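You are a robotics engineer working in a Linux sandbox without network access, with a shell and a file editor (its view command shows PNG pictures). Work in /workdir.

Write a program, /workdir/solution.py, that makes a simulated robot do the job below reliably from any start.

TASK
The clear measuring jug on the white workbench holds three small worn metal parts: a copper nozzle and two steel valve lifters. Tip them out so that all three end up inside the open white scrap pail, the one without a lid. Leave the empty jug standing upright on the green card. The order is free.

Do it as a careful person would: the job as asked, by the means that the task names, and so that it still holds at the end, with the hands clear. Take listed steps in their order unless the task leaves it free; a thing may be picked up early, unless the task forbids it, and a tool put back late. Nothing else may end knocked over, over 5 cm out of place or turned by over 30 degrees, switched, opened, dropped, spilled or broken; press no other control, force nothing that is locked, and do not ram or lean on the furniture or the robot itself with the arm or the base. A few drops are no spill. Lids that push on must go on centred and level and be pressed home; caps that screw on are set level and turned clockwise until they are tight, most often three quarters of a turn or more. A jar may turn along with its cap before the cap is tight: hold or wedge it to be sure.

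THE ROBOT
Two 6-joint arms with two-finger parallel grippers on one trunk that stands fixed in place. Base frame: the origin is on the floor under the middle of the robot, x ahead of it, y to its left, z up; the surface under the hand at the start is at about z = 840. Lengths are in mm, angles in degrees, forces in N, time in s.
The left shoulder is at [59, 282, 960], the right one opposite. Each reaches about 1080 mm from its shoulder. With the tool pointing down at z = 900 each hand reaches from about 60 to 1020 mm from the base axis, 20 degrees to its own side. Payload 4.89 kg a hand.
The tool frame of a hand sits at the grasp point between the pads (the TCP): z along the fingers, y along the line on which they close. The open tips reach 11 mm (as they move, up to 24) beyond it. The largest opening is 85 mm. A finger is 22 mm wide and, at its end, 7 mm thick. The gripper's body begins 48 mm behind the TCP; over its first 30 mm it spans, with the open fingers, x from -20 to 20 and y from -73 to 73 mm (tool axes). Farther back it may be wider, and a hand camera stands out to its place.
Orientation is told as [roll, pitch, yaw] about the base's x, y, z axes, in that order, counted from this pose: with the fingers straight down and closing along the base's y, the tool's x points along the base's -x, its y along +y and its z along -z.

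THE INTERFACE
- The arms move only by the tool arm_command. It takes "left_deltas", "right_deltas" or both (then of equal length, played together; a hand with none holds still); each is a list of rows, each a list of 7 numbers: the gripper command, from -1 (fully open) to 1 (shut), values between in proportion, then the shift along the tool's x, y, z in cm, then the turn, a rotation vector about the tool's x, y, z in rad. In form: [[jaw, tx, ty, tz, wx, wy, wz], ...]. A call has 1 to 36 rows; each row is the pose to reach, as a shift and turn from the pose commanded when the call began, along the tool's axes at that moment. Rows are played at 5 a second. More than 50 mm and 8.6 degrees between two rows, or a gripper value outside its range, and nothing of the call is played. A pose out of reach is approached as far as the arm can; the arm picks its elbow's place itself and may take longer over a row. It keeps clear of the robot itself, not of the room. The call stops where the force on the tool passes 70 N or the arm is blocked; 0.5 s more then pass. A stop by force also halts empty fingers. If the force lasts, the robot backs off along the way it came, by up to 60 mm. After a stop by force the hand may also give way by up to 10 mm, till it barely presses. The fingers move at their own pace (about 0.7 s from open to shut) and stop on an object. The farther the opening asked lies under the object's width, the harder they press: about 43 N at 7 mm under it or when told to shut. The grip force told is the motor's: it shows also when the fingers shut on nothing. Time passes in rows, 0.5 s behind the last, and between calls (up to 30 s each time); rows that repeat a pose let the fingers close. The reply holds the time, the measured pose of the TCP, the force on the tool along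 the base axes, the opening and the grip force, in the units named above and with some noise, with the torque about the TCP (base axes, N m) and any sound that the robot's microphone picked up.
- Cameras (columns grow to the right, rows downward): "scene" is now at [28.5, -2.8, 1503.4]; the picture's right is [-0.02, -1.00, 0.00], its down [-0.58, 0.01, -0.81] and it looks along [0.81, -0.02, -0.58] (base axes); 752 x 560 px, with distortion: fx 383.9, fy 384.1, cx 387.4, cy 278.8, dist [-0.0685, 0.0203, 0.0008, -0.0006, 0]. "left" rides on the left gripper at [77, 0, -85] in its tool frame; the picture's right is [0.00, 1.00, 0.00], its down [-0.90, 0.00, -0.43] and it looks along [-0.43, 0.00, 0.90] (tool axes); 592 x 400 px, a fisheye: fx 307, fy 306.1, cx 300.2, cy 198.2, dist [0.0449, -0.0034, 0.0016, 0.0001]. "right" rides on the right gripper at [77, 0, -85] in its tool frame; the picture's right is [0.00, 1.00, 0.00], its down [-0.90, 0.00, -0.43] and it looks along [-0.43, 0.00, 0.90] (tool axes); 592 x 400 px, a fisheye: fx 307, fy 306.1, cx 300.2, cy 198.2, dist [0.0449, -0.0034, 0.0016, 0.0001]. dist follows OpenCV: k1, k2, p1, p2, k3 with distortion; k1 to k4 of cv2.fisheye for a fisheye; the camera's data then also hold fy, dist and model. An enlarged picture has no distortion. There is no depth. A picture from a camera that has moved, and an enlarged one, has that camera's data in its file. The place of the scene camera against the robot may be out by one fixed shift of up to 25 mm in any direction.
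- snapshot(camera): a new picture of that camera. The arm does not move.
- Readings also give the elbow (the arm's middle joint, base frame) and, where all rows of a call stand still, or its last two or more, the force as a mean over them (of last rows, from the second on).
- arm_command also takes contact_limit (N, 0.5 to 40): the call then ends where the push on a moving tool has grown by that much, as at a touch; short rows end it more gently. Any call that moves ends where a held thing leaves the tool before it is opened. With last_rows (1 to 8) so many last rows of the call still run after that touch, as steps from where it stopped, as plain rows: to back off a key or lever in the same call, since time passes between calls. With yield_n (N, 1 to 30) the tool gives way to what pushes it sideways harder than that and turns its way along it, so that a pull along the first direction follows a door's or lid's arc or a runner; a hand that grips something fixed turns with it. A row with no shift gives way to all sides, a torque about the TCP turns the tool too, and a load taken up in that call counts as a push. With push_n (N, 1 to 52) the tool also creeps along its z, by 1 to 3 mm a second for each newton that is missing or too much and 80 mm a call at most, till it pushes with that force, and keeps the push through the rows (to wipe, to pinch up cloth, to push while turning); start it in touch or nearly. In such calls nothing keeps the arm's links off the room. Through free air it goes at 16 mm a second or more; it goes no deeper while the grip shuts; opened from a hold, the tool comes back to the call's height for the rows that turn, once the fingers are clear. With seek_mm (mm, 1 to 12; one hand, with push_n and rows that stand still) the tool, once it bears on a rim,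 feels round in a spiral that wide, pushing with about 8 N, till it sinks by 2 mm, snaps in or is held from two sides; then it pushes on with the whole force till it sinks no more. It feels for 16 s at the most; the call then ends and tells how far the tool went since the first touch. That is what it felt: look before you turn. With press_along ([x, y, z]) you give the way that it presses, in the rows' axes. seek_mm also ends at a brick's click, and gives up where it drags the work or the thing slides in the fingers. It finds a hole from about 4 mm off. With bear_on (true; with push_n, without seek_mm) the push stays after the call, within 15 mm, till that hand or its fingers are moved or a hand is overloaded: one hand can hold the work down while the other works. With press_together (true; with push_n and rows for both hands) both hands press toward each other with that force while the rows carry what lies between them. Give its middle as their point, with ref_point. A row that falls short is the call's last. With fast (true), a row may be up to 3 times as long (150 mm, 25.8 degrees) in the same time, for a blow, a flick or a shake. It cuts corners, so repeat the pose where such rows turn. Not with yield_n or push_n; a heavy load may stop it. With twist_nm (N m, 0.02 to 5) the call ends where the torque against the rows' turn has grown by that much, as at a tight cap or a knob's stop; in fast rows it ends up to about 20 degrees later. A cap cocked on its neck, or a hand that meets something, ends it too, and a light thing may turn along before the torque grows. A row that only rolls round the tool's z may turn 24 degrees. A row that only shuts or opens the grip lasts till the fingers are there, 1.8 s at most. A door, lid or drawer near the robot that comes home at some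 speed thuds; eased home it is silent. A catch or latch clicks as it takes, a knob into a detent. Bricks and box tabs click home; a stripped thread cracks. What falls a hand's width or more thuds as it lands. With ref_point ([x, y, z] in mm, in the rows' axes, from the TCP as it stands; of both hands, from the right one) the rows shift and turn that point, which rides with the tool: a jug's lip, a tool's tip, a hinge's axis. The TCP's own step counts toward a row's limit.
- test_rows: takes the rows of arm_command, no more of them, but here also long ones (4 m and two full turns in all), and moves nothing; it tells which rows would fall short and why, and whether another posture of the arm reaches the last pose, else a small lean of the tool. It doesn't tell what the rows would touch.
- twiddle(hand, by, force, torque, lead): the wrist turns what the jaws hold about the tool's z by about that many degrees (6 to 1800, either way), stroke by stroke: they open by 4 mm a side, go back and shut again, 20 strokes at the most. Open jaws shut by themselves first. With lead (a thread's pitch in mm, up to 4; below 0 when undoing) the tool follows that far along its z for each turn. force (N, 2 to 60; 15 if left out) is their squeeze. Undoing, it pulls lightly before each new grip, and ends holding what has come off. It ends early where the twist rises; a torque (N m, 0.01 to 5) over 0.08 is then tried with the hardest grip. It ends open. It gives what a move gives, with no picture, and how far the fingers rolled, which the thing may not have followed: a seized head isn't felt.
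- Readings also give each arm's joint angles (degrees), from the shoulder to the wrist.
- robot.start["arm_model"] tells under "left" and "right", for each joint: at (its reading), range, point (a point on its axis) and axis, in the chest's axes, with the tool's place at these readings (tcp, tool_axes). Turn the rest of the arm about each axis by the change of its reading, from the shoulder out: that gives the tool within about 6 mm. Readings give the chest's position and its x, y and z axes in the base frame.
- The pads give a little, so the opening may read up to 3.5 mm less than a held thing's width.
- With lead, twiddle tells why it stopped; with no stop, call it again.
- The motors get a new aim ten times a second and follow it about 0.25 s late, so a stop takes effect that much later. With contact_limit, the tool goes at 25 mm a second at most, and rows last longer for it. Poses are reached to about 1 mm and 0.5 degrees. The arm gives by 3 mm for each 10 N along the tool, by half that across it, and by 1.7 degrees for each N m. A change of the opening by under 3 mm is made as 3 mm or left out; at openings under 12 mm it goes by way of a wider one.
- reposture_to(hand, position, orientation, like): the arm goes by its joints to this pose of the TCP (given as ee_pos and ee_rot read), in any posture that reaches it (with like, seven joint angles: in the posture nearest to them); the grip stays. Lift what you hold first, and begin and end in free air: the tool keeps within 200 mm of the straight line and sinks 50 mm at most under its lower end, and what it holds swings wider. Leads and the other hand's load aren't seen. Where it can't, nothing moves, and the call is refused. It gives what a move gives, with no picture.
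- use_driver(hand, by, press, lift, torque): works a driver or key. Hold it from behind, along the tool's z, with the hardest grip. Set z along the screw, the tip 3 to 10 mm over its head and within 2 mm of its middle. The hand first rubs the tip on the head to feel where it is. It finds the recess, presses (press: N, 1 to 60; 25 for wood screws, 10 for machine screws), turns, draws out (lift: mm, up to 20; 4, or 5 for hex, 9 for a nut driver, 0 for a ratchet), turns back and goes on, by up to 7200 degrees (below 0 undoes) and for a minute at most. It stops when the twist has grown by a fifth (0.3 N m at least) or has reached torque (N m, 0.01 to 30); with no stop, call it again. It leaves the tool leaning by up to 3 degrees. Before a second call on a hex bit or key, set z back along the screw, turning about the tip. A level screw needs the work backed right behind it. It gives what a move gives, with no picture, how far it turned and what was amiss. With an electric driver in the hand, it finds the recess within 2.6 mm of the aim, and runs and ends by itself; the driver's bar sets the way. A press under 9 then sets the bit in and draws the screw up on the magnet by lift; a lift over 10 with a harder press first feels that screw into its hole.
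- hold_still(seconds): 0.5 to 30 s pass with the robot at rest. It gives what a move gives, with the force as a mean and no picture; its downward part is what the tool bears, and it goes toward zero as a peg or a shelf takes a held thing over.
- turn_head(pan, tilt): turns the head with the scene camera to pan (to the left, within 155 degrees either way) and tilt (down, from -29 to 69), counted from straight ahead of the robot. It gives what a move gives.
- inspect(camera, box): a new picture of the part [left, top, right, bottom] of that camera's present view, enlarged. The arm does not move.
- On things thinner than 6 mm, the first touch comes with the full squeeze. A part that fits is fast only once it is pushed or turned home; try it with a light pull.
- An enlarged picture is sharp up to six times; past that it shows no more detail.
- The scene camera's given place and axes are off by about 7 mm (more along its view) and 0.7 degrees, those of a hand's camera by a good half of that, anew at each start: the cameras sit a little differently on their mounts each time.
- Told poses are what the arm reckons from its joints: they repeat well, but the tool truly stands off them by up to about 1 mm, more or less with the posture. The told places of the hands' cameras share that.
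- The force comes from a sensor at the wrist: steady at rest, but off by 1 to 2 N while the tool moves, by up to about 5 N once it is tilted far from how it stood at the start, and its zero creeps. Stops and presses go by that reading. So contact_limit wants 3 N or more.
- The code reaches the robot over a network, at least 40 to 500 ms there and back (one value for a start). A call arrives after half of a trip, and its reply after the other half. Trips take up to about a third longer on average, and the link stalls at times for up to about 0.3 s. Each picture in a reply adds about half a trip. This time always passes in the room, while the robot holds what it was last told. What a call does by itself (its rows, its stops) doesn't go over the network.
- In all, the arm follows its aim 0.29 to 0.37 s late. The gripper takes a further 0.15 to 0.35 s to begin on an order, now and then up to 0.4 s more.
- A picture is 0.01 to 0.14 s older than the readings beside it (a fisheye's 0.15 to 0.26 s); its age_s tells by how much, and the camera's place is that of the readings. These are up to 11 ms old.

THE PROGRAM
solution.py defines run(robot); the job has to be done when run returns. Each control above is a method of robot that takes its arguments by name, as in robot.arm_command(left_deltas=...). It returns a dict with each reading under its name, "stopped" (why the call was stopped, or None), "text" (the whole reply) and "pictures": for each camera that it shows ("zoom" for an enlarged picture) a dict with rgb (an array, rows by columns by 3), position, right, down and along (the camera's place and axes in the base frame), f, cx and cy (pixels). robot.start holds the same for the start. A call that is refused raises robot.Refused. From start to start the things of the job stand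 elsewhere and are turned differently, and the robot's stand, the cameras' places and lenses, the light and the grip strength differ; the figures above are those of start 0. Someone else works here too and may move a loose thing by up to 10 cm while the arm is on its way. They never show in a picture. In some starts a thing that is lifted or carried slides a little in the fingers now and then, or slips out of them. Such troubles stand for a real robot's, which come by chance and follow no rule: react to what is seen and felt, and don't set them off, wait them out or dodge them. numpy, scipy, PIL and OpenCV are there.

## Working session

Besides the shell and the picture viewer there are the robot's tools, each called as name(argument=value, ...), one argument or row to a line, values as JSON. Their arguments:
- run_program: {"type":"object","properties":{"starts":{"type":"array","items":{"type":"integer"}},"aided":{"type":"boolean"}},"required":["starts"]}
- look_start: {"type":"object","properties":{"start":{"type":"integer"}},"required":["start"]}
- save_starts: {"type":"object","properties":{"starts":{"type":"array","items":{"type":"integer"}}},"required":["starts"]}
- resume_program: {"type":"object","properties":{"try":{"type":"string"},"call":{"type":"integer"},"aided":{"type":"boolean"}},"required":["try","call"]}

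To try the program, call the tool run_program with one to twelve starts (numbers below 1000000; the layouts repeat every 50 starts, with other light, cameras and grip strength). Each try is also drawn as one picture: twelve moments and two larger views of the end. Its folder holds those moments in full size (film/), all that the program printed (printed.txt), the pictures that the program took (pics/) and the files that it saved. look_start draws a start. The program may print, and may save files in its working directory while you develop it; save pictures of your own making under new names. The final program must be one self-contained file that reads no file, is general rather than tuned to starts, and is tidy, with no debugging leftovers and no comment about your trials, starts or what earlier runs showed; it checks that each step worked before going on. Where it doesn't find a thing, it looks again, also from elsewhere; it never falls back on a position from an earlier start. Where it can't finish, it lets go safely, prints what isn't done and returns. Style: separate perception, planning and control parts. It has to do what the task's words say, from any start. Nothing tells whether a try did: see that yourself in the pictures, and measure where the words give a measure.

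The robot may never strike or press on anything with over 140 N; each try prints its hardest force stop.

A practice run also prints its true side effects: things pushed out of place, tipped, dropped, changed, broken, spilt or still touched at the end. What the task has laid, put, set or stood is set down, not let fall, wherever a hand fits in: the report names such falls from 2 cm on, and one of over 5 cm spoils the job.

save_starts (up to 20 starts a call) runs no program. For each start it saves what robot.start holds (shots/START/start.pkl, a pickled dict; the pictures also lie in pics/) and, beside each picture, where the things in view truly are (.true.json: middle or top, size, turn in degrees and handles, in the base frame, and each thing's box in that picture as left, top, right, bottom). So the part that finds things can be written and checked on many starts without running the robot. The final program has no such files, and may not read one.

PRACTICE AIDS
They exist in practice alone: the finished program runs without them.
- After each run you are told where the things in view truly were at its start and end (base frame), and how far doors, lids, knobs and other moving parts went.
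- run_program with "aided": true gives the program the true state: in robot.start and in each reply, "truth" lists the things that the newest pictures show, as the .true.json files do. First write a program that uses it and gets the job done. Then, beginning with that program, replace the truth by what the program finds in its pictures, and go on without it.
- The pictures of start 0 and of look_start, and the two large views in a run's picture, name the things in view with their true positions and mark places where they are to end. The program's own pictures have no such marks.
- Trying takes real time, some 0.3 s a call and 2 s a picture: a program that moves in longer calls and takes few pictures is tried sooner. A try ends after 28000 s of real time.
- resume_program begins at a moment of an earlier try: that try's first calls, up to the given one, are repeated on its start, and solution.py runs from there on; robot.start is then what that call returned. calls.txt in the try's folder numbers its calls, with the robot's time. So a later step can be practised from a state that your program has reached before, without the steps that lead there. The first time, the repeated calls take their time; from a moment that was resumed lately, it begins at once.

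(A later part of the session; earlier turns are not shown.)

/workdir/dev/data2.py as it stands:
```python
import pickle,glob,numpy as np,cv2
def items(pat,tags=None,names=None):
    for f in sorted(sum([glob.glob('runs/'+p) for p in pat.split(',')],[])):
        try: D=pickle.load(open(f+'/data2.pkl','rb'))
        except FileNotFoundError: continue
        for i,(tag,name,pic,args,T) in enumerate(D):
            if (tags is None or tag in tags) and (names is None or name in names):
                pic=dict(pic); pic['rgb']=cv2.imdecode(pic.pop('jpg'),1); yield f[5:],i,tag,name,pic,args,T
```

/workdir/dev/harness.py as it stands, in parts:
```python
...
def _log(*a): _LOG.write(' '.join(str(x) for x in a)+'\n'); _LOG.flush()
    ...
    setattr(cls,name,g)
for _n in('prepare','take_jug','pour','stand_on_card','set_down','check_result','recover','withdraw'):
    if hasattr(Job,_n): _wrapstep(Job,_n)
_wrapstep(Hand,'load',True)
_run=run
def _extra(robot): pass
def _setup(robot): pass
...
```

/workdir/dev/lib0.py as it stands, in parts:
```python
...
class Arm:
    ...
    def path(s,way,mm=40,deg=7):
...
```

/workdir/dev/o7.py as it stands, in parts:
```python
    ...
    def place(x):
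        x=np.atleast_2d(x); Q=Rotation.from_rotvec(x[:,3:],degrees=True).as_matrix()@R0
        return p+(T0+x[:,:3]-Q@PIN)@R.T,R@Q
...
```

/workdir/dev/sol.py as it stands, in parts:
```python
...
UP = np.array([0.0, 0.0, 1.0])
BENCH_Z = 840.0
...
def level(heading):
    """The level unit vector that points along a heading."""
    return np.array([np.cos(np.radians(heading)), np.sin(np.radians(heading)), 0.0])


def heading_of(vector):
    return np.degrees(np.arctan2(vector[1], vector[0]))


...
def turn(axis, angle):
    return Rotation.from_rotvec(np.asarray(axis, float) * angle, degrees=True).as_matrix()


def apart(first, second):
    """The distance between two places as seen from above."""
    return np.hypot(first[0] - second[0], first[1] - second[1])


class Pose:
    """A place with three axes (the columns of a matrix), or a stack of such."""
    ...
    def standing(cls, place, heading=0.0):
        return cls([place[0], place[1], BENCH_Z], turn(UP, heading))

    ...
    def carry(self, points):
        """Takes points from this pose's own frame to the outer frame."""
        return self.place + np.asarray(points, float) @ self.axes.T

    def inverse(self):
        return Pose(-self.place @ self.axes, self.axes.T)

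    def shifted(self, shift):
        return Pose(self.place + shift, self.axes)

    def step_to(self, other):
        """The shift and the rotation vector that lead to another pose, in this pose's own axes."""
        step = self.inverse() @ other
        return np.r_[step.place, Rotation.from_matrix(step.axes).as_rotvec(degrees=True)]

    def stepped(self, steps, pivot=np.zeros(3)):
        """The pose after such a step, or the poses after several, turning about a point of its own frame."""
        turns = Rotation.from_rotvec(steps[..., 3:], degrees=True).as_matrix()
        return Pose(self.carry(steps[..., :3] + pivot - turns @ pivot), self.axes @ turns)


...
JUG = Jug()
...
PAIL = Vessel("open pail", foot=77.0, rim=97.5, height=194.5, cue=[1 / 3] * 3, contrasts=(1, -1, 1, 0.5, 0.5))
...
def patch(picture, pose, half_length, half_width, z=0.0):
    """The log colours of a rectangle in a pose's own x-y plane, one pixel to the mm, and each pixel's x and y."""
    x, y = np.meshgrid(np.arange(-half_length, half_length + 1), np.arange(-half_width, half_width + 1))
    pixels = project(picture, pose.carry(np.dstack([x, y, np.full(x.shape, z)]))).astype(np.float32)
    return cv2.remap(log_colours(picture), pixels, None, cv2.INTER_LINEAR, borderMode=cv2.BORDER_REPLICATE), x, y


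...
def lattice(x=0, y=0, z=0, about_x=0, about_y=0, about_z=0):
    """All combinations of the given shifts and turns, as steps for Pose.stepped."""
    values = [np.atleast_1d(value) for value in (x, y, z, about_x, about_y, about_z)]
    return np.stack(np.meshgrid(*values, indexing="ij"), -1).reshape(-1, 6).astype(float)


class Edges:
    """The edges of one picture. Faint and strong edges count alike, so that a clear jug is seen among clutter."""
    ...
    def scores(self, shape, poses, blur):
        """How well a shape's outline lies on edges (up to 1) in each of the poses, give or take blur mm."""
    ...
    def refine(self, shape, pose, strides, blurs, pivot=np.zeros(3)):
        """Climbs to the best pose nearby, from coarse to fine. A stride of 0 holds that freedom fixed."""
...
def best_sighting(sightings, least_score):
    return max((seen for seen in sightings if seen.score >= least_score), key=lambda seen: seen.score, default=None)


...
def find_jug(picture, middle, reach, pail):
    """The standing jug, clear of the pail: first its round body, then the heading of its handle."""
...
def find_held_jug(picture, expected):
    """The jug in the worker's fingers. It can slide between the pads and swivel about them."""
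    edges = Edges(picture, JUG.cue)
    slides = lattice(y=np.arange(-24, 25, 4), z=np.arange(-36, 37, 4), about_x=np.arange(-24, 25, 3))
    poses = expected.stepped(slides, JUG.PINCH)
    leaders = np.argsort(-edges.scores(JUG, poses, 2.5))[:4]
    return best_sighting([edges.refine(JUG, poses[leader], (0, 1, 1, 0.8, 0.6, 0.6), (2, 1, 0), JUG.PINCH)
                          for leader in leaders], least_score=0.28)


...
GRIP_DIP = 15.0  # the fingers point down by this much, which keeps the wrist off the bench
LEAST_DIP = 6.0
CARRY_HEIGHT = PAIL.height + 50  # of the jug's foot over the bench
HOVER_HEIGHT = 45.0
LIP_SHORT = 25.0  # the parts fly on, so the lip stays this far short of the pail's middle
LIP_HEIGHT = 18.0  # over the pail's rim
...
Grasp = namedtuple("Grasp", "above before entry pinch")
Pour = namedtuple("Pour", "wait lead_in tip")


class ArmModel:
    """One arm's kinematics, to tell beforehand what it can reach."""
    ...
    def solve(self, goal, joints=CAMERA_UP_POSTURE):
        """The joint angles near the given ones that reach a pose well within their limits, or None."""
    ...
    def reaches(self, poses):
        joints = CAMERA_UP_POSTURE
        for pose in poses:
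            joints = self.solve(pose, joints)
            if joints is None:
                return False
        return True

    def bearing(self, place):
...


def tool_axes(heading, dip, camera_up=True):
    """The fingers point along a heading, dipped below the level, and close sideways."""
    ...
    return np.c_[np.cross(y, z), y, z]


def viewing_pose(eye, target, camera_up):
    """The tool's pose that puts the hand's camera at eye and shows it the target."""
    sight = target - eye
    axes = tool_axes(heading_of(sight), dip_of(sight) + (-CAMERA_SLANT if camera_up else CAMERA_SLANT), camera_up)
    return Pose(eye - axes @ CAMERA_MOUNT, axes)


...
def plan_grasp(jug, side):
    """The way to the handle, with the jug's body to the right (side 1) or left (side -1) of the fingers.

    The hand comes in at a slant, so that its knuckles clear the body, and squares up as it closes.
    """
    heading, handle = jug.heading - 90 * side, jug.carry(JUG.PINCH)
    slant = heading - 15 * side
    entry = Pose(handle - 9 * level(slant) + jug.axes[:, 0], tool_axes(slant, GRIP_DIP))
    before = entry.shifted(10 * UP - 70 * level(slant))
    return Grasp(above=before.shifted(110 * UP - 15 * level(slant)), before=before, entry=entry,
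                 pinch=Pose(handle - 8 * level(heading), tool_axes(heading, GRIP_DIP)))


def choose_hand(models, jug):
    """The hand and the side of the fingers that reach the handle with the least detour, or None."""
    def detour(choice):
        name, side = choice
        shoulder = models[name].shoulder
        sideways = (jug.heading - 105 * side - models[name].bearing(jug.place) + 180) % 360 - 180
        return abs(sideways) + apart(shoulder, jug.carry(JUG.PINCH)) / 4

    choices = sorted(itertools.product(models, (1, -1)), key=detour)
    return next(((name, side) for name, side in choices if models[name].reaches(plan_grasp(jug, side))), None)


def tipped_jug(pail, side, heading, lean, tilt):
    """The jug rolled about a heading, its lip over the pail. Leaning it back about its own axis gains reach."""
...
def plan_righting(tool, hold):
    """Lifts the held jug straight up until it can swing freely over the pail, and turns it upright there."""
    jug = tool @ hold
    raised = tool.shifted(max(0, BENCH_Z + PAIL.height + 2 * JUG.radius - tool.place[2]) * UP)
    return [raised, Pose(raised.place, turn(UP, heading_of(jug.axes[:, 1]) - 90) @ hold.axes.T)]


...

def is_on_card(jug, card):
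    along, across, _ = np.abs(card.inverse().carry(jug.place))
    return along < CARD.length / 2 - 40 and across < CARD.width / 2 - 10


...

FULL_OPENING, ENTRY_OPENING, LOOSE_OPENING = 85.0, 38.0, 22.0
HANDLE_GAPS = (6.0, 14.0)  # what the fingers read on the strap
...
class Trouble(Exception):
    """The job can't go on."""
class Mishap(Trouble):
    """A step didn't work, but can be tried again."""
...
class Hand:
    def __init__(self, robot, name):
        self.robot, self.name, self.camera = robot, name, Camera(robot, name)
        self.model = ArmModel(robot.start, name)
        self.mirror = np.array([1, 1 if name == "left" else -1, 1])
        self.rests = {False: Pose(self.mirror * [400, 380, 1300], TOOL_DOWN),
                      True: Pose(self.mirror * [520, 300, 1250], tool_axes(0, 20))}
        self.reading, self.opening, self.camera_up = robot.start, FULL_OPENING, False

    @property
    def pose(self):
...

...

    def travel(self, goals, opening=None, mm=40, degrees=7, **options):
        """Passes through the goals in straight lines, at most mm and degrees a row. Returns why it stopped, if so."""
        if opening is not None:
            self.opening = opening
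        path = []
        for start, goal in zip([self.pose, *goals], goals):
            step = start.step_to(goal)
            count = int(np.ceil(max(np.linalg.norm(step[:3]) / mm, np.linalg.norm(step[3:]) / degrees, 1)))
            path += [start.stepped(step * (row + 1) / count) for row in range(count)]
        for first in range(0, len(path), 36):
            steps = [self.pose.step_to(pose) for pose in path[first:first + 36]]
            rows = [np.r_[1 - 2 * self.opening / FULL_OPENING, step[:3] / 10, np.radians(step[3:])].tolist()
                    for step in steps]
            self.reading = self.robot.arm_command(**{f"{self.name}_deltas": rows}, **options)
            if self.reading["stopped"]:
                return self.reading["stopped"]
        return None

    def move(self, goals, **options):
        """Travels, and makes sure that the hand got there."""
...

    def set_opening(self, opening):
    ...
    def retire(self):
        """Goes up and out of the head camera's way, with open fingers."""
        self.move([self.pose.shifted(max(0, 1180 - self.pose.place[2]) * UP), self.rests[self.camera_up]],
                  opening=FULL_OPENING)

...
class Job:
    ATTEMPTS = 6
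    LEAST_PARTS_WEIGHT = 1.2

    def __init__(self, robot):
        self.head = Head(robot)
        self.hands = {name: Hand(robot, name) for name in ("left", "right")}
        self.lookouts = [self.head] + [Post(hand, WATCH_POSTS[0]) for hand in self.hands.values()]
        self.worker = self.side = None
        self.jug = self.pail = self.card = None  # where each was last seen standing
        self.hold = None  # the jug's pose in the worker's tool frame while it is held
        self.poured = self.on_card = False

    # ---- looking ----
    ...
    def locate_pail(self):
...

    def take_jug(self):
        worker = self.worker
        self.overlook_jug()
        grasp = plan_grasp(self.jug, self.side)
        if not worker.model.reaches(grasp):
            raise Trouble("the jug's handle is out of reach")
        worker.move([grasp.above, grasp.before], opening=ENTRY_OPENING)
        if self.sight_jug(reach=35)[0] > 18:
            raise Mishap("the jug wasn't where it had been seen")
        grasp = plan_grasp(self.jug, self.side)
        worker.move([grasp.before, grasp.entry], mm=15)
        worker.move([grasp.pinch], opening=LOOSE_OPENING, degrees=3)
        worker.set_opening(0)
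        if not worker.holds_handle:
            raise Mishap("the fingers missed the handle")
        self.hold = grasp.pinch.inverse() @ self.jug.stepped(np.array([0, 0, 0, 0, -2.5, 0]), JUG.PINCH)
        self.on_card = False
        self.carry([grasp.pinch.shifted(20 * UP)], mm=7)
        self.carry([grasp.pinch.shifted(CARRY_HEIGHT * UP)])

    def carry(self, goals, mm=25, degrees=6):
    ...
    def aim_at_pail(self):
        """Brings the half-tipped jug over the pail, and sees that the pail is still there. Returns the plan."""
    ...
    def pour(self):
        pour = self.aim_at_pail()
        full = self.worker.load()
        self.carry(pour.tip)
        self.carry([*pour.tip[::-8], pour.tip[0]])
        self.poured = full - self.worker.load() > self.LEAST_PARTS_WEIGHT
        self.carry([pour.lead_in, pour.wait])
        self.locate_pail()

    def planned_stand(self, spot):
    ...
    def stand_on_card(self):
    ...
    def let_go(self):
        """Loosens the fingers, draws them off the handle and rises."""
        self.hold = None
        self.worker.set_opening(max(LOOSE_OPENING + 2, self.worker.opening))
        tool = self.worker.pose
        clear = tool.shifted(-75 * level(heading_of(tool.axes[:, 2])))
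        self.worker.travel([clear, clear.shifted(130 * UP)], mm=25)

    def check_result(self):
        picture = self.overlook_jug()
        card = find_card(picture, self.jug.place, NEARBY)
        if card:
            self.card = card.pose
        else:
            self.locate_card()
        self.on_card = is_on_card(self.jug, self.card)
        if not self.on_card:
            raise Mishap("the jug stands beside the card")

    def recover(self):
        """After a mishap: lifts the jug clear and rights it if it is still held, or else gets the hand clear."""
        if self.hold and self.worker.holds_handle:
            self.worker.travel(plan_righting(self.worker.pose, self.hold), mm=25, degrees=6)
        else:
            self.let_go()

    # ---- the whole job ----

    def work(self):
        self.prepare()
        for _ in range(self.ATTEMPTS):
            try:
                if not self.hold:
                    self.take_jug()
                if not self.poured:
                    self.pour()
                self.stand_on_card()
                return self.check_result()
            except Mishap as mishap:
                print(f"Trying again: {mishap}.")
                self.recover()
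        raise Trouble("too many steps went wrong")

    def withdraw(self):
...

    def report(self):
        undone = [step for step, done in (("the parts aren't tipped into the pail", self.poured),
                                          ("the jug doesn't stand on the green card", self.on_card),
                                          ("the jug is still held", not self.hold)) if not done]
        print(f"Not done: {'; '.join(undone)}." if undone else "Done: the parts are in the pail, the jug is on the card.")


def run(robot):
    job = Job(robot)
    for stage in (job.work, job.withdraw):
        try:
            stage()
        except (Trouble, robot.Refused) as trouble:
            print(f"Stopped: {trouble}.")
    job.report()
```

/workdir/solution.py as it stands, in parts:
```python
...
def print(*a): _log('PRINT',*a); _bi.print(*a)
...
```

```bash
cd /workdir; python3 dev/sum2.py '016_*'; cat runs/016_start59/log.txt | cut -c1-220 | sed -n 9,40p
```

```text
016_start50 dW [2.] dT -0.07 shove [ 1. -9.] 9 axis [14.  4.] box [ 1. -2.] tilt 0 min [0.66, 0.66, 0.47, 0.33] [] []
016_start51 dW [2.7] dT -0.05 shove [  0. -19.] 19 axis [-0. -9.] box [4. 5.] tilt 0 min [0.67, 0.67, 0.44, 0.35] [] []
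016_start52 dW [2.2] dT -0.05 shove [ -2. -18.] 18 axis [-10.  -3.] box [4. 1.] tilt 0 min [0.65, 0.76, 0.44, 0.35] [] []
016_start53 dW [2.6] dT -0.05 shove [ -6. -18.] 19 axis [-11.   1.] box [ 3. -0.] tilt 0 min [0.69, 0.81, 0.42, 0.31] [] []
016_start54 dW [2.6] dT -0.06 shove [ -6. -10.] 12 axis [-3. -2.] box [12. -2.] tilt 0 min [0.63, 0.74, 0.45, 0.29] [] []
016_start55 dW [2.1] dT -0.08 shove [ 14. -33.] 36 axis [-3. -9.] box [12. -6.] tilt 0 min [0.6, 0.74, 0.42, 0.0] [] []
016_start56 dW [2.2] dT -0.09 shove [ -3. -20.] 20 axis [-11.  -6.] box [ 3. -1.] tilt 0 min [0.67, 0.71, 0.42, 0.31] [] []
016_start57 dW [1.5] dT -0.1 shove [  0. -17.] 17 axis [-8. -3.] box [2. 8.] tilt 0 min [0.65, 0.76, 0.51, 0.33] [] []
016_start58 dW [2.3] dT -0.08 shove [  8. -25.] 26 axis [6. 4.] box [  2. -10.] tilt 0 min [0.66, 0.72, 0.44, 0.37] [] []
016_start59 dW [1.8] dT -0.1 shove [0. 0.] 0 axis [21. -4.] box [35. -0.] tilt 0 min [0.68, 0.78, 0.44, 0.0] [] ['  ## MOVED green parts card [619.0, -24.0, 840.0] [619.0, -19.0, 840.0] 88.0 92.0']
016_start60 dW [2.9] dT -0.06 shove [ 4. -8.] 9 axis [-2.  7.] box [ 4. -6.] tilt 0 min [0.66, 0.71, 0.39, 0.31] [] []
016_start61 dW [1.7] dT -0.08 shove [ -8. -13.] 15 axis [-3. -1.] box [-10. -14.] tilt 0 min [0.67, 0.73, 0.42, 0.34] [] []
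shove mean 16.7 max 36 [ 0.  9.  9. 12. 15. 17. 18. 19. 19. 20. 26. 36.]
   find_jug 0.56 [722.8 197.1] errH(own) [-1.2 -2.3] yaw -1.0 z 1.5 (0.3s)
   find_jug 0.60 [726.6 199.4] errH(own) [-2.  -7.5] yaw -1.5 z 0.8 (0.1s)
pour t 44.3
   find_held_jug NONE   (0.2s)
   find_held_jug 0.34 [617.7 112.3] slide [3.8, -0.1, 2.7, -0.0, 11.1, -0.8] errH [-5.4  1.4  6. ] errC [-4.9  0.9  4.9] tilt 3.2/3 (0.2s)
   find_pail 0.68 [940.  73.] err [0. 9.] z 3.0 (0.1s)
   find_pail 0.68 [940.  73.] err [0. 9.] z 3.0 (0.1s)
    load -0.3 gap 9.6 23.8 [948.1, 183.5, 1208.2] F [-0.2, 0.5, 0.3] T [-0.05, 0.78, -0.04] t 70.7
  .. arm_command t 78.9  ['heard: thud, thud']
    load -2.1 gap 9.6 24.1 [946.7, 183.5, 1208.4] F [-0.6, 0.7, 2.1] T [0.05, 0.65, -0.08] t 86.3
   find_pail 0.68 [939.  71.] err [-1.  9.] z 4.5 (0.1s)
stand_on_card t 91.8
   find_card 0.87 [619.  -16.1] err [-0.   7.9] z 0.0 (0.2s)
   find_held_jug 0.39 [618.7 -14.8] slide [0.2, -5.4, -1.6, -0.2, -2.7, 2.4] errH [-3.   1.9 13.3] errC [-4.2  2.2  4.9] tilt 4.9/1 (0.2s)
   find_card 0.79 [618.  -16.1] err [-1.   7.9] z 0.0 (0.2s)
set_down t 104.6
  .. arm_command t 110.8 stopped in row 16 (left hand): the force on the tool changed by as much as was asked; the commanded pose now l []
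  ## MOVED green parts card [619.0, -24.0, 840.0] [619.0, -19.0, 840.0] 88.0 92.0
check_result t 115.3
   find_jug 0.61 [623.3   0.4] errH(own) [-1.6 -2.7] yaw -1.0 z 1.5 (0.2s)
   find_card 0.78 [619.3 -21.6] err [ 0.3 -2.6] z 0.0 (0.3s)
withdraw t 117.5
PRINT Done: the parts are in the pail, the jug is on the card.
END [('white scr', [940.0, 62.0, 937.0], -117.0, 0), ('measuring', [618.0, 16.0, 913.0], 107.0, 0), ('green par', [619.0, -19.0, 840.0], 92.0, 0)]
```

```bash
cd /workdir; tail -22 runs/016_start59/calls.txt | cut -c1-200
cat > dev/x3.py <<'E'

np.set_printoptions(precision=1,suppress=True,linewidth=200)
def run(robot):
    L=open('log.txt','w'); w=Hand(robot,'left'); w.opening=0; w.camera_up=True
    def look(tag):
        r=robot.snapshot(camera='right'); t=[t for t in r['truth'] if t['name']=='measuring jug'][0]; P=w.pose
        print(tag,P.place,w.reading['left_ee_rot'],w.reading['left_finger_gap'],w.reading['left_contact_force'],'| jug',t['centre'],t['yaw'],t['tilt'],'handle in tool',P.inverse().carry(t['handles'][0]),file=L,flush=True)
    look('start'); w.set_opening(24); look('open')
    tool=w.pose; a=level(heading_of(tool.axes[:,2]))
    for d in (10,20,30,50,75): w.travel([tool.shifted(-d*a)]); look(d)
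E
cat dev/sol.py dev/x3.py > solution.py
```

```text
55 91.8 s arm_command
56 92.2 s snapshot
57 92.6 s inspect
58 94.7 s arm_command
59 95.0 s snapshot
60 95.5 s inspect
61 99.4 s arm_command
62 100.7 s arm_command
63 101.0 s snapshot
64 101.5 s inspect
65 103.3 s arm_command
66 104.6 s arm_command
67 104.9 s snapshot
68 105.4 s inspect
69 106.9 s arm_command
70 110.8 s arm_command
71 112.4 s arm_command
72 115.3 s arm_command
73 117.5 s arm_command
74 117.8 s snapshot
75 118.2 s inspect
76 121.8 s arm_command
```

resume_program(
  try="016_start59",
  call=70,
  aided=true,
)

```text
start 59: the program ran to its end; ended at 122 s after 13 calls; force stops 0; side effects: none; picture: runs/017_start59/film.png
truly, at the start (base frame, mm): torch nozzle middle [714.0, 170.0, 870.0], turned -45.0 degrees; white scrap pail middle [940.0, 64.0, 937.0], turned -117.0 degrees; valve lifter middle [701.0, 218.0, 869.0], turned -45.0 degrees; valve lifter middle [744.0, 204.0, 869.0], turned -45.0 degrees; measuring jug middle [711.0, 208.0, 912.0], turned 135.0 degrees; green parts card middle [619.0, -24.0, 840.0], turned 88.0 degrees
truly, at the end (base frame, mm): torch nozzle middle [928.0, 99.0, 852.0], turned 44.0 degrees; white scrap pail middle [936.0, 57.0, 937.0], turned -121.0 degrees; valve lifter middle [949.0, 35.0, 853.0], turned -43.0 degrees; valve lifter middle [894.0, 81.0, 853.0], turned 160.0 degrees; measuring jug middle [625.0, -11.0, 913.0], turned 88.0 degrees; green parts card middle [620.0, -24.0, 840.0], turned 88.0 degrees; dented drink can middle [903.0, 280.0, 907.0], turned -82.0 degrees; cola bottle middle [856.0, 382.0, 992.0], turned -82.0 degrees
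truly, parts that move: first aid cabinet door turns from 0 (shut) to 105 (open) degrees: 0 at the start, 0 to 0 on the way, 0 at the end; engine fan turns from 0 (shut) to 360 (open) degrees: -0 at the start, -0 to -0 on the way, -0 at the end
```

```bash
cd /workdir; cat runs/017*/log.txt
```

```text
start [637.7  71.5 929.3] [36.9, 76.5, -157.4] 9.6 [0.5, 0.7, 2.7] | jug [625.0, -10.0, 916.0] 79.0 6 handle in tool [-13.6  -0.1   5.5]
open [637.6  71.4 929.3] [36.9, 76.6, -157.4] 24.0 [-0.1, -0.2, 3.4] | jug [621.0, -14.0, 914.0] 77.0 1 handle in tool [-10.4   5.4   5.1]
10 [628.1  74.1 929.7] [36.9, 76.6, -157.4] 24.0 [0.6, -0.7, 2.7] | jug [625.0, -13.0, 913.0] 84.0 0 handle in tool [-9.   4.3  8.3]
20 [618.1  76.4 929.5] [36.9, 76.6, -157.4] 24.0 [0.6, -1.0, 4.1] | jug [625.0, -13.0, 913.0] 85.0 0 handle in tool [-7.1  4.5 17.4]
30 [608.8  79.5 929.2] [37.0, 76.6, -157.4] 24.0 [0.4, 0.0, 3.5] | jug [625.0, -11.0, 913.0] 87.0 0 handle in tool [-5.6  4.1 23.6]
50 [589.2  84.2 929.1] [37.0, 76.6, -157.3] 24.0 [0.7, -0.3, 3.3] | jug [625.0, -11.0, 913.0] 88.0 0 handle in tool [-1.7  4.1 43.3]
75 [565.3  91.  928.7] [36.8, 76.5, -157.5] 24.0 [-0.6, -0.6, 3.4] | jug [625.0, -11.0, 913.0] 88.0 0 handle in tool [ 3.3  5.2 67.7]
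```

```bash
cd /workdir; cat > dev/h2.py <<'E'
import sys; sys.path[:0]=['dev','.']
from data2 import *; import sol; from sol import *
np.set_printoptions(precision=1,suppress=True,linewidth=200)
def fh(picture,expected,strides):
    edges = Edges(picture, JUG.cue)
    slides = lattice(y=np.arange(-24, 25, 4), z=np.arange(-36, 37, 4), about_x=np.arange(-24, 25, 3))
    poses = expected.stepped(slides, JUG.PINCH)
    leaders = np.argsort(-edges.scores(JUG, poses, 2.5))[:4]
    return best_sighting([edges.refine(JUG, poses[leader], strides, (2, 1, 0), JUG.PINCH) for leader in leaders], 0)
D=list(items('012_*,013_*,016_*',None,['find_held_jug']))
for strides in ((0,1,1,.8,.6,.6),(0,1,1,.8,0,0),(1,1,1,.8,0,0),(0,1,1,.8,0,.6)):
    R=[]
    for run,i,tag,name,pic,a,T in D:
        ex=Pose(*a[0]); tr=T['measuring jug']
        # the prior without the about_y / about_z that an earlier fit may have put in
        hv=np.array(tr['handles'][0])-tr['centre']
        r=fh(pic,ex,strides); p=r.pose
        eH=p.carry([95.5,0,80])-tr['handles'][0]; eC=p.carry([14.5,0,72.5])-tr['centre']
        R.append([tag[0]=='s',r.score,np.degrees((eH-eC)[2]/81),np.degrees((eH-eC)@p.axes[:,1]/81),np.degrees(np.arccos(min(1,p.axes[2,2])))-tr['tilt'],np.hypot(*eC[:2]),eC[2]])
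    R=np.array(R)
    for k in(0,1):
        Q=R[R[:,0]==k]; print(strides,'stand' if k else 'wait ',len(Q),'score min %.2f p10 %.2f med %.2f'%(Q[:,1].min(),np.percentile(Q[:,1],10),np.median(Q[:,1])),'mean',Q[:,2:].mean(0),'rms',np.sqrt((Q[:,2:]**2).mean(0)),'max',abs(Q[:,2:]).max(0))
E
python3 dev/h2.py
cat > dev/h3.py <<'E'
import sys; sys.path[:0]=['dev','.']
from data2 import *; from mont import mont; from sol import *
def disc(d): return cv2.getStructuringElement(cv2.MORPH_ELLIPSE,(d,d))
def dark(pic,jug):
    colours,x,y=patch(pic,jug,70,70,25.)
    green=cv2.morphologyEx(cv2.GaussianBlur(colours[...,1],(0,0),1),cv2.MORPH_CLOSE,disc(7))
    spots=cv2.morphologyEx(green,cv2.MORPH_BLACKHAT,disc(31))
    return spots*(np.hypot(x,y)<52),colours
ims=[];V={'take_jug':[],'check_result':[]}
for run,i,tag,name,pic,a,T in items(sys.argv[1]):
    if (name=='find_jug' and tag in V and pic['along'][2]<-.8):
        s=find_jug(pic,a[0],a[1],Pose(*a[2])); d,c=dark(pic,Pose.standing(s.pose.place,s.pose.heading)); V[tag].append(round(float(d.max()),2))
print(V)
E
python3 dev/h3.py '012_*,013_*,016_*'
```

```text
(0, 1, 1, 0.8, 0.6, 0.6) wait  35 score min 0.26 p10 0.30 med 0.33 mean [0.4 0.1 0.4 3.5 0.1] rms [0.9 1.7 0.9 4.2 4. ] max [2.4 7.3 2.9 9.6 8.9]
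(0, 1, 1, 0.8, 0.6, 0.6) stand 24 score min 0.28 p10 0.36 med 0.42 mean [ 0.9 -0.7  0.2  3.  -0.2] rms [1.9 1.5 1.1 3.6 4.6] max [ 6.   6.6  3.9  9.  11.6]
(0, 1, 1, 0.8, 0, 0) wait  35 score min 0.23 p10 0.26 med 0.30 mean [ 0.  -1.6  0.1  3.3  0. ] rms [0.4 1.9 0.7 4.  3.9] max [0.6 3.7 1.7 9.9 8.8]
(0, 1, 1, 0.8, 0, 0) stand 24 score min 0.25 p10 0.30 med 0.38 mean [ 0.4 -0.9 -0.1  3.  -0.3] rms [1.  1.9 0.9 3.9 4.6] max [ 2.3  3.8  2.6  9.2 11.5]
(1, 1, 1, 0.8, 0, 0) wait  35 score min 0.24 p10 0.28 med 0.32 mean [ 0.  -1.6  0.1  7.  -0.3] rms [0.4 1.9 0.6 7.8 3.7] max [ 0.6  3.7  1.5 14.6  8.3]
(1, 1, 1, 0.8, 0, 0) stand 24 score min 0.29 p10 0.33 med 0.39 mean [ 0.4 -0.9 -0.2  8.3 -2.2] rms [ 1.   1.9  0.8 10.2  5.6] max [ 2.3  3.7  1.7 26.5 17. ]
(0, 1, 1, 0.8, 0, 0.6) wait  35 score min 0.25 p10 0.29 med 0.33 mean [ 0.  -0.5  0.1  3.4 -0. ] rms [0.4 2.4 0.6 4.1 3.8] max [0.8 7.9 1.5 9.6 8.7]
(0, 1, 1, 0.8, 0, 0.6) stand 24 score min 0.28 p10 0.35 med 0.41 mean [ 0.4 -0.5 -0.2  3.  -0.3] rms [1.1 1.  0.9 3.7 4.5] max [ 2.3  3.7  2.2  9.  11.5]
{'take_jug': [1.78, 1.71, 1.62, 1.81, 1.7, 1.72, 1.83, 1.8, 1.7, 1.82, 1.76, 1.68, 1.84, 1.72, 1.7, 1.78, 1.69, 1.64, 1.38, 1.73, 1.71, 2.0, 1.78], 'check_result': [0.2, 0.38, 0.19, 0.24, 0.21, 0.33, 0.26, 0.21, 0.25, 0.23, 0.22, 0.21, 0.35, 0.24, 0.25, 0.33, 0.19, 0.41, 0.3, 0.22, 0.24, 0.19, 0.27]}
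```

```bash
cd /workdir; python3 - <<'E'
s=open('dev/sol.py').read()
def rep(a,b):
    global s
    assert s.count(a)==1,(s.count(a),a); s=s.replace(a,b)
rep('''(0, 1, 1, 0.8, 0.6, 0.6), (2, 1, 0), JUG.PINCH)
                          for leader in leaders], least_score=0.28)
''','''(0, 1, 1, 0.8, 0, 0.6), (2, 1, 0), JUG.PINCH)
                          for leader in leaders], least_score=0.25)


def shows_parts(picture, jug):
    """Whether the jug, seen from above, holds a dark spot that is broader than print and narrower than a shadow."""
    colours, x, y = patch(picture, jug, 70, 70, z=25.0)
    narrow, broad = (cv2.getStructuringElement(cv2.MORPH_ELLIPSE, (size, size)) for size in (7, 31))
    green = cv2.morphologyEx(cv2.GaussianBlur(colours[..., 1], (0, 0), 1), cv2.MORPH_CLOSE, narrow)
    return cv2.morphologyEx(green, cv2.MORPH_BLACKHAT, broad)[np.hypot(x, y) < JUG.foot + 3].max() > 0.7
''')
rep('LIP_SHORT = 25.0','LIP_SHORT = 36.0')
rep('''LEAST_DIP = 6.0
''','''LEAST_DIP = 6.0
ENTRY_SLANT = 15.0  # the open fingers pass the handle at this angle, so that their knuckles clear the jug's body
''')
rep('''    """The way to the handle, with the jug's body to the right (side 1) or left (side -1) of the fingers.

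    The hand comes in at a slant, so that its knuckles clear the body, and squares up as it closes.
    """
''','''    """The way to the handle, with the jug's body to the right (side 1) or left (side -1) of the fingers."""
''')
rep("slant = heading - 15 * side","slant = heading - ENTRY_SLANT * side")
rep("(jug.heading - 105 * side - models","(jug.heading - (90 + ENTRY_SLANT) * side - models")
rep('''def choose_hand(models, jug):''','''def plan_release(tool, side):
    """The way off the handle: the hand turns to its slant, draws back and rises over the jug."""
    slanted = Pose(tool.place, turn(UP, -ENTRY_SLANT * side) @ tool.axes)
    clear = slanted.shifted(-75 * level(heading_of(slanted.axes[:, 2])))
    return slanted, clear, at_least(clear, JUG.height + 70)


def choose_hand(models, jug):''')
rep('''def viewing_pose(eye, target, camera_up):''','''def at_least(pose, height):
    """The pose, raised to a height over the bench if it is lower."""
    return pose.shifted(max(0, BENCH_Z + height - pose.place[2]) * UP)


def viewing_pose(eye, target, camera_up):''')
rep("raised = tool.shifted(max(0, BENCH_Z + PAIL.height + 2 * JUG.radius - tool.place[2]) * UP)","raised = at_least(tool, PAIL.height + 2 * JUG.radius)")
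rep('''        self.move([self.pose.shifted(max(0, 1180 - self.pose.place[2]) * UP), self.rests[self.camera_up]],
                  opening=FULL_OPENING)''','''        self.move([at_least(self.pose, 340), self.rests[self.camera_up]], opening=FULL_OPENING)''')
rep('''def is_on_card(jug, card):''','''def plan_pail_slide(model, pail, home, side):
    """Pinches the pail's rim where it runs along the fingers, and slides the pail to its home."""
    heading = model.bearing(pail.place)
    flare = np.degrees(np.arctan2(PAIL.rim - PAIL.foot, PAIL.height))
    pinch = Pose(pail.place + (PAIL.rim - 3) * level(heading + 90 * side) + (PAIL.height - 10) * UP,
                 turn(level(heading), -flare * side) @ tool_axes(heading, 40))
    slid = pinch.shifted(home.place - pail.place)
    return Slide(above=pinch.shifted(70 * UP), pinch=pinch, slid=slid, away=slid.shifted(70 * UP))


def is_on_card(jug, card):''')
rep('''Pour = namedtuple("Pour", "wait lead_in tip")
''','''Pour = namedtuple("Pour", "wait lead_in tip")
Slide = namedtuple("Slide", "above pinch slid away")
''')
rep('''        self.reading, self.opening, self.camera_up = robot.start, FULL_OPENING, False
''','''        self.reading, self.opening, self.camera_up = robot.start, FULL_OPENING, False
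        self.thuds = 0  # how many were heard while this hand moved
''')
rep('''**options)
            if self.reading["stopped"]:
                return self.reading["stopped"]''','''**options)
            self.thuds += self.reading["text"].count("thud")
            if self.reading["stopped"]:
                return self.reading["stopped"]''')
rep('''        pour = self.aim_at_pail()
        full = self.worker.load()
        self.carry(pour.tip)
        self.carry([*pour.tip[::-8], pour.tip[0]])
        self.poured = full - self.worker.load() > self.LEAST_PARTS_WEIGHT
        self.carry([pour.lead_in, pour.wait])
        self.locate_pail()
''','''        worker = self.worker
        pour = self.aim_at_pail()
        self.pail_home = self.pail_home or self.pail
        load, thuds = worker.load(), worker.thuds
        self.carry(pour.tip)
        self.carry([*pour.tip[::-8], pour.tip[0]])
        self.poured = load - worker.load() > self.LEAST_PARTS_WEIGHT or worker.thuds > thuds
        self.carry([pour.lead_in, pour.wait])
        if not self.poured:
            raise Mishap("the jug got no lighter and nothing was heard to fall")
        self.locate_pail()
        self.pail_shoved = apart(self.pail.place, self.pail_home.place) > self.PAIL_LEEWAY
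''')
rep('''        self.worker.set_opening(max(LOOSE_OPENING + 2, self.worker.opening))
        tool = self.worker.pose
        clear = tool.shifted(-75 * level(heading_of(tool.axes[:, 2])))
        self.worker.travel([clear, clear.shifted(130 * UP)], mm=25)
''','''        self.worker.set_opening(max(LOOSE_OPENING, self.worker.opening))
        slanted, clear, risen = plan_release(self.worker.pose, self.side)
        self.worker.travel([slanted], degrees=4)
        self.worker.set_opening(max(ENTRY_OPENING, self.worker.opening))
        self.worker.travel([clear, risen], mm=20)
''')
rep('''        self.on_card = is_on_card(self.jug, self.card)
        if not self.on_card:
            raise Mishap("the jug stands beside the card")
''','''        self.on_card = is_on_card(self.jug, self.card)
        self.poured = not shows_parts(picture, self.jug)
        if not self.poured:
            raise Mishap("a part is still in the jug")
        if not self.on_card:
            raise Mishap("the jug stands beside the card")

    def put_pail_back(self):
        """The falling parts can shove the light pail; this slides it back to where it stood."""
        worker = self.worker
        worker.retire()
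        self.locate_pail()
        slide = plan_pail_slide(worker.model, self.pail, self.pail_home, self.side)
        if not worker.model.reaches(slide):
            raise Trouble("the pail's rim is out of reach")
        worker.move([slide.above], opening=RIM_OPENING)
        try:
            worker.move([slide.pinch], mm=5, contact_limit=8)
            worker.set_opening(0)
            worker.move([slide.slid], mm=4)
        finally:
            worker.set_opening(RIM_OPENING)
            worker.travel([at_least(worker.pose, slide.away.place[2] - BENCH_Z)], mm=15)
        worker.retire()
        self.locate_pail()
        self.pail_shoved = apart(self.pail.place, self.pail_home.place) > self.PAIL_LEEWAY
''')
rep("FULL_OPENING, ENTRY_OPENING, LOOSE_OPENING = 85.0, 38.0, 22.0","FULL_OPENING, RIM_OPENING, ENTRY_OPENING, LOOSE_OPENING = 85.0, 55.0, 38.0, 22.0")
rep("    LEAST_PARTS_WEIGHT = 1.2\n","    LEAST_PARTS_WEIGHT = 1.2\n    PAIL_LEEWAY = 38\n")
rep("        self.poured = self.on_card = False\n","        self.pail_home = None  # where the pail stood before anything fell into it\n        self.poured = self.on_card = self.pail_shoved = False\n")
rep('''                if not self.hold:
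                    self.take_jug()
                if not self.poured:
                    self.pour()
                self.stand_on_card()
                return self.check_result()
            except Mishap as mishap:
                print(f"Trying again: {mishap}.")
                self.recover()
        raise Trouble("too many steps went wrong")
''','''                if not (self.poured and self.on_card):
                    self.empty_and_stand_jug()
                if self.pail_shoved:
                    self.put_pail_back()
            except Mishap as mishap:
                print(f"Trying again: {mishap}.")
                self.recover()
            if not self.undone():
                return
        raise Trouble("too many steps went wrong")
''')
rep('''    def work(self):''','''    def empty_and_stand_jug(self):
        if not self.hold:
            self.take_jug()
        if not self.poured:
            self.pour()
        self.stand_on_card()
        self.check_result()

    def work(self):''')
i=s.index('    def report(self):'); j=s.index('def run(robot):')
s=s[:i]+'''    def undone(self):
        return [step for step, done in (("the parts aren't all tipped into the pail", self.poured),
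                                        ("the jug doesn't stand on the green card", self.on_card),
                                        ("the jug is still in the hand", not self.hold),
                                        ("the pail is out of its place", not self.pail_shoved)) if not done]


'''+s[j:]
rep("    job.report()\n",'''    print(f"Not done: {'; '.join(job.undone())}." if job.undone() else "Done: the jug stands empty on the card.")\n''')
open('dev/sol.py','w').write(s)
h=open('dev/harness.py').read()
h=h.replace("'recover','withdraw'","'recover','withdraw','put_pail_back'")
h=h.replace("_run=run\n","""_sp=shows_parts
def shows_parts(p,j):
    colours, x, y = patch(p, j, 70, 70, z=25.0)
    narrow, broad = (cv2.getStructuringElement(cv2.MORPH_ELLIPSE, (size, size)) for size in (7, 31))
    green = cv2.morphologyEx(cv2.GaussianBlur(colours[..., 1], (0, 0), 1), cv2.MORPH_CLOSE, narrow)
    _log('   darkness %.2f'%cv2.morphologyEx(green, cv2.MORPH_BLACKHAT, broad)[np.hypot(x, y) < JUG.foot + 3].max()); return _sp(p,j)
_run=run
""")
open('dev/harness.py','w').write(h)
E
cat > dev/x4.py <<'E'
# first pour stops short and is taken for good; pail is put back at any shove
_full=list(POUR_TILTS); POUR_TILTS=[80,84,88,91,93,94,95]; Job.LEAST_PARTS_WEIGHT=-9; Job.PAIL_LEEWAY=8
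_cr=Job.check_result
def _c(s):
    global POUR_TILTS
    POUR_TILTS=_full; Job.LEAST_PARTS_WEIGHT=1.2; return _cr(s)
Job.check_result=_c
_pb=Job.put_pail_back
def _p(s):
    Job.PAIL_LEEWAY=20; return _pb(s)
Job.put_pail_back=_p
E
cat dev/sol.py dev/harness.py dev/x4.py > solution.py; python3 -c "import solution"; rm -f log.txt; python3 - <<'E'
import sys,pickle; sys.path[:0]=['dev']
from sol import *
st=pickle.load(open('shots/0/start.pkl','rb')); m=ArmModel(st,'left')
for p in ((940,64),(975,99),(975,-10),(1030,20),(1060,60),(1090,0)):
    pail=Pose.standing(p); print(p,m.reaches(plan_pail_slide(m,pail,pail.shifted([0,40,0]),1)))
print(plan_pail_slide(m,pail,pail,1).pinch.axes.round(2))
E
```

```text
(940, 64) False
(975, 99) False
(975, -10) False
(1030, 20) False
(1060, 60) False
(1090, 0) False
[[ 0.64 -0.26  0.72]
 [-0.09 -0.96 -0.27]
 [ 0.76  0.1  -0.64]]
```

```bash
cd /workdir; python3 - <<'E'
import sys,pickle; sys.path[:0]=['dev']
from sol import *
np.set_printoptions(precision=0,suppress=True,linewidth=200)
st=pickle.load(open('shots/0/start.pkl','rb')); m=ArmModel(st,'left'); print(m.limits.T)
for dip in (20,25,30,35,40):
  out=[]
  for p in ((900,100),(940,64),(975,99),(975,-10),(1030,20),(1060,60),(1090,0)):
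    pail=Pose.standing(p); h=m.bearing(pail.place)
    pin=Pose(pail.place+94*level(h+90)+184*UP,turn(level(h),-6)@tool_axes(h,dip))
    out.append((int(m.solve(pin) is not None),int(m.solve(pin.shifted(60*UP)) is not None)))
  print(dip,out,m.solve(Pose([980,160,1090],tool_axes(-8,dip))))
E
```

```text
[[-170.  -95.    0.    2.  -66. -170. -175.]
 [ 170.  112.    0.  164.  273.  170.  175.]]
20 [(1, 1), (1, 1), (1, 0), (0, 0), (0, 0), (0, 0), (0, 0)] None
25 [(1, 1), (1, 0), (0, 0), (0, 0), (0, 0), (0, 0), (0, 0)] None
30 [(1, 1), (0, 0), (0, 0), (0, 0), (0, 0), (0, 0), (0, 0)] None
35 [(1, 0), (0, 0), (0, 0), (0, 0), (0, 0), (0, 0), (0, 0)] None
40 [(0, 0), (0, 0), (0, 0), (0, 0), (0, 0), (0, 0), (0, 0)] None
```

```bash
cd /workdir; cat > dev/x5.py <<'E'

np.set_printoptions(precision=0,suppress=True,linewidth=200)
def run(robot):
    L=open('log.txt','w')
    w=Hand(robot,'left'); w.opening=0; w.camera_up=True
    r=robot.snapshot(camera='scene'); T={t['name']:t for t in r['truth']}
    pail=Pose.standing(T['white scrap pail']['centre']); jug=Pose.standing([0,0],135)
    hold=plan_grasp(jug,1).pinch.inverse()@jug.stepped(np.array([0,0,0,0,-2.5,0]),JUG.PINCH)
    h=w.model.bearing(pail.place)+5; B=np.array([level(h-90),level(h),UP])
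    tool=lambda t,s=0: tipped_jug(pail,1,h,LEAN,t).stepped(np.array([0,0,s,0,0,0.]))@hold.inverse()
    w.travel([tool(t) for t in (80,84,88,91,93,95,97,98,99)]); print(list(w.reading),w.pose.step_to(tool(99)),file=L)
    def look():
        r=robot.snapshot(camera='left'); P=[B@(np.array(t['centre'])-pail.place) for t in r['truth'] if t['name'][:3] in('tor','val')]
        q=[B@(np.array(t['centre'])-pail.place) for t in r['truth'] if 'scrap' in t['name']]
        return r,np.array(P),q
    prev=None
    for t in np.arange(100,112,.5):
        w.travel([tool(t)]); still=0
        for k in range(80):
            r,P,q=look()
            moving=prev is None or (P.shape!=prev.shape or abs(P-prev).max()>1.2)
            if moving: prev=P; still=0; print(t,w.reading['time'],k,P.ravel(),q[0][:2] if q else '',file=L,flush=True)
            else: still+=1
            if still>5: break
        if len(P)==0 or P[:,2].max()<100: break
    r=robot.snapshot(camera='scene'); print([t['centre'] for t in r['truth'] if 'scrap' in t['name']],pail.place,file=L,flush=True)
E
(cat dev/sol.py dev/x5.py; echo "LEAN=8") > solution.py
```

```text
(no output)
```

resume_program(
  try="013_start27",
  call=44,
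  aided=true,
)

```text
start 27: the program ran to its end; ended at 72 s after 90 calls; force stops 0; side effects: jug tipped; jug is still touched; picture: runs/018_start27/film.png
truly, at the start (base frame, mm): torch nozzle middle [749.0, 135.0, 870.0], turned -45.0 degrees; white scrap pail middle [975.0, 29.0, 937.0], turned -117.0 degrees; valve lifter middle [737.0, 183.0, 869.0], turned -45.0 degrees; valve lifter middle [779.0, 169.0, 869.0], turned -45.0 degrees; measuring jug middle [746.0, 173.0, 912.0], turned 135.0 degrees; green parts card middle [596.0, 21.0, 840.0], turned 175.0 degrees
truly, at the end (base frame, mm): white scrap pail middle [974.0, 20.0, 937.0], turned -117.0 degrees; measuring jug middle [982.0, 118.0, 1155.0], turned -133.0 degrees; green parts card middle [596.0, 21.0, 840.0], turned 175.0 degrees; dented drink can middle [938.0, 245.0, 907.0], turned -82.0 degrees; cola bottle middle [891.0, 347.0, 992.0], turned -82.0 degrees; yellow wire reel middle [1037.0, -214.0, 1026.0], turned -82.0 degrees; white bearing box middle [1051.0, 164.0, 870.0], turned -82.0 degrees; water pump middle [1177.0, 274.0, 885.0], turned 25.0 degrees
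```

```bash
cd /workdir; cat runs/018*/log.txt | cut -c1-400; (cat dev/sol.py dev/x5.py; echo "LEAN=32") > solution.py
```

```text
['stopped', 'text', 'time', 'left_ee_pos', 'left_ee_rot', 'left_contact_force', 'left_torque', 'left_finger_gap', 'left_grip_force', 'left_joint angles', 'left_elbow', 'right_ee_pos', 'right_ee_rot', 'right_contact_force', 'right_torque', 'right_finger_gap', 'right_grip_force', 'right_joint angles', 'right_elbow', "left joints allow a turn about the tool's z of", 'chest position', 'chest axes', 'h
100.0 57.0 0 [-145.  -24.  267. -145.   -9.  278. -147.    7.  267.] [0. 0.]
100.5 58.5 0 [-143.  -24.  267. -143.   -9.  278. -145.    8.  267.] [0. 0.]
101.5 61.5 0 [-142.  -23.  269. -142.   -9.  280. -144.    8.  269.] [0. 0.]
102.5 64.3 0 [-142.  -24.  271. -141.   -9.  283. -144.    8.  272.] [0. 0.]
103.0 65.8 0 [-140.  -25.  271. -138.  -10.  282. -141.    6.  271.] [0. 0.]
104.0 68.6 0 [-140.  -24.  273. -138.  -10.  284. -141.    7.  273.] [0. 0.]
104.5 70.2 0 [ 59.  -4.  95.  60. -23.  34.  59.  22.  59.] [ 5. -1.]
104.5 70.2 1 [ 35.  34. 104.  46. -28.  33.  53.  48.  62.] [ 9. -3.]
104.5 70.2 2 [  2.  57.  67.  31. -35.  20.  42.  47.  31.] [9. 1.]
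104.5 70.2 3 [-31.  31.  39.  19. -39.  19.  36.  49.  40.] [9. 1.]
104.5 70.2 4 [-35.  -3.  31.  14. -42.  16.  33.  46.  36.] [9. 1.]
104.5 70.2 5 [-31. -17.  32.  10. -44.  14.  31.  46.  30.] [9. 1.]
104.5 70.2 6 [-15. -26.  24.  10. -45.  13.  30.  48.  30.] [9. 1.]
104.5 70.2 7 [-11. -25.  21.   9. -45.  13.  32.  45.  29.] [9. 1.]
104.5 70.2 8 [-10. -21.  12.   9. -45.  13.  35.  40.  29.] [9. 1.]
104.5 70.2 9 [-11. -20.  12.   9. -45.  13.  33.  42.  28.] [9. 1.]
104.5 70.2 10 [-11. -17.  12.   9. -45.  13.  33.  42.  28.] [9. 1.]
[[974.0, 20.0, 937.0]] [975.  29. 840.]
```

resume_program(
  try="013_start27",
  call=44,
  aided=true,
)

```text
start 27: the program ran to its end; ended at 82 s after 149 calls; force stops 0; side effects: jug tipped; jug is still touched; picture: runs/019_start27/film.png
truly, at the start (base frame, mm): torch nozzle middle [749.0, 135.0, 870.0], turned -45.0 degrees; white scrap pail middle [975.0, 29.0, 937.0], turned -117.0 degrees; valve lifter middle [737.0, 183.0, 869.0], turned -45.0 degrees; valve lifter middle [779.0, 169.0, 869.0], turned -45.0 degrees; measuring jug middle [746.0, 173.0, 912.0], turned 135.0 degrees; green parts card middle [596.0, 21.0, 840.0], turned 175.0 degrees
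truly, at the end (base frame, mm): white scrap pail middle [976.0, 22.0, 937.0], turned -119.0 degrees; measuring jug middle [966.0, 119.0, 1146.0], turned -156.0 degrees; green parts card middle [596.0, 21.0, 840.0], turned 175.0 degrees; black bottle cap middle [891.0, 347.0, 1152.0], turned -82.0 degrees; dented drink can middle [938.0, 245.0, 907.0], turned -82.0 degrees; cola bottle middle [891.0, 347.0, 992.0], turned -82.0 degrees; white bearing box middle [1051.0, 164.0, 870.0], turned -82.0 degrees; yellow wire reel middle [1037.0, -214.0, 1026.0], turned -82.0 degrees
```

```bash
cd /workdir; tail -n +2 runs/019*/log.txt | cut -c1-140
```

```text
100.0 57.4 0 [-145.  -30.  256. -145.  -18.  270. -148.    1.  261.] [0. 0.]
100.5 58.9 0 [-144.  -31.  257. -143.  -19.  271. -146.    0.  262.] [0. 0.]
101.0 60.3 0 [-142.  -33.  257. -143.  -20.  271. -146.   -2.  262.] [0. 0.]
102.0 63.2 0 [-142.  -34.  259. -142.  -21.  273. -146.   -4.  264.] [0. 0.]
103.0 66.0 0 [-141.  -35.  260. -140.  -22.  274. -144.   -5.  265.] [0. 0.]
104.5 70.2 0 [-140.  -35.  262. -140.  -23.  276. -143.   -5.  267.] [0. 0.]
105.0 71.6 0 [-140.  -37.  263. -139.  -25.  276. -143.   -6.  267.] [0. 0.]
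106.0 74.4 0 [-139.  -35.  264. -138.  -23.  278. -142.   -4.  269.] [0. 0.]
106.5 75.9 0 [-139.  -36.  265. -138.  -24.  278. -142.   -6.  270.] [0. 0.]
107.0 77.3 0 [-137.  -38.  266. -136.  -25.  279. -141.   -8.  270.] [0. 0.]
107.5 78.8 0 [-136.  -37.  267. -135.  -24.  280. -139.   -6.  271.] [0. 0.]
108.0 80.2 0 [-30. -22. 230. -46.  -5. 232. -75.   9. 242.] [0. 0.]
108.0 80.2 1 [  4. -12. 204. -17.   2. 218. -41.  18. 228.] [0. 0.]
108.0 80.2 2 [ 37.  -4. 133.  15.  10. 169.   1.  30. 199.] [0. 0.]
108.0 80.2 3 [ 59.   3.  45.  51.  18.  53.  46.  40. 110.] [1. 1.]
108.0 80.2 4 [ 61. -33.  63.  56.  10.  38.  44.  54.  81.] [6. 2.]
108.0 80.2 5 [ 41. -48.  34.  53.  -6.  33.  29.  59.  31.] [8. 3.]
108.0 80.2 6 [  6. -54.  28.  49. -24.  16.  25.  53.  31.] [8. 2.]
108.0 80.2 7 [-19. -36.  21.  48. -32.  14.  30.  49.  16.] [7. 1.]
108.0 80.2 8 [-30. -26.  12.  46. -32.  14.  33.  39.  13.] [7. 2.]
108.0 80.2 9 [-31. -25.  12.  45. -32.  13.  31.  31.  13.] [7. 2.]
108.0 80.2 10 [-31. -25.  12.  48. -33.  13.  30.  25.  13.] [7. 2.]
108.0 80.2 11 [-31. -25.  12.  46. -32.  13.  29.  20.  13.] [7. 2.]
108.0 80.2 12 [-31. -25.  12.  47. -32.  13.  28.  17.  13.] [7. 2.]
108.0 80.2 13 [-31. -25.  12.  46. -32.  13.  28.  15.  13.] [7. 2.]
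108.0 80.2 14 [-31. -25.  12.  46. -32.  13.  27.  12.  13.] [7. 2.]
108.0 80.2 15 [-31. -25.  12.  46. -32.  13.  28.  14.  13.] [7. 2.]
[[976.0, 22.0, 937.0]] [975.  29. 840.]
```

```bash
cd /workdir; python3 - <<'E'
s=open('dev/x5.py').read()
s=s.replace("(80,84,88,91,93,95,97,98,99)]); print(list(w.reading),w.pose.step_to(tool(99)),file=L)","(80,84,88,91,93,95,T0)])")
s=s.replace("    prev=None\n","""    prev=None
    for n in range(N):
        w.travel([tool(T0,A*(-1)**k) for k in range(4)]+[tool(T0)],mm=50); print('shake',look()[1].ravel(),file=L,flush=True)
""").replace("np.arange(100,112,.5)","np.arange(T0+1,112,.5)").replace("if still>5: break","if still>3 or (len(P) and P[:,2].max()<40): break")
open('dev/x6.py','w').write(s)
E
(cat dev/sol.py dev/x6.py; echo "LEAN=8; T0=97; A=16; N=3") > solution.py
```

```text
(no output)
```

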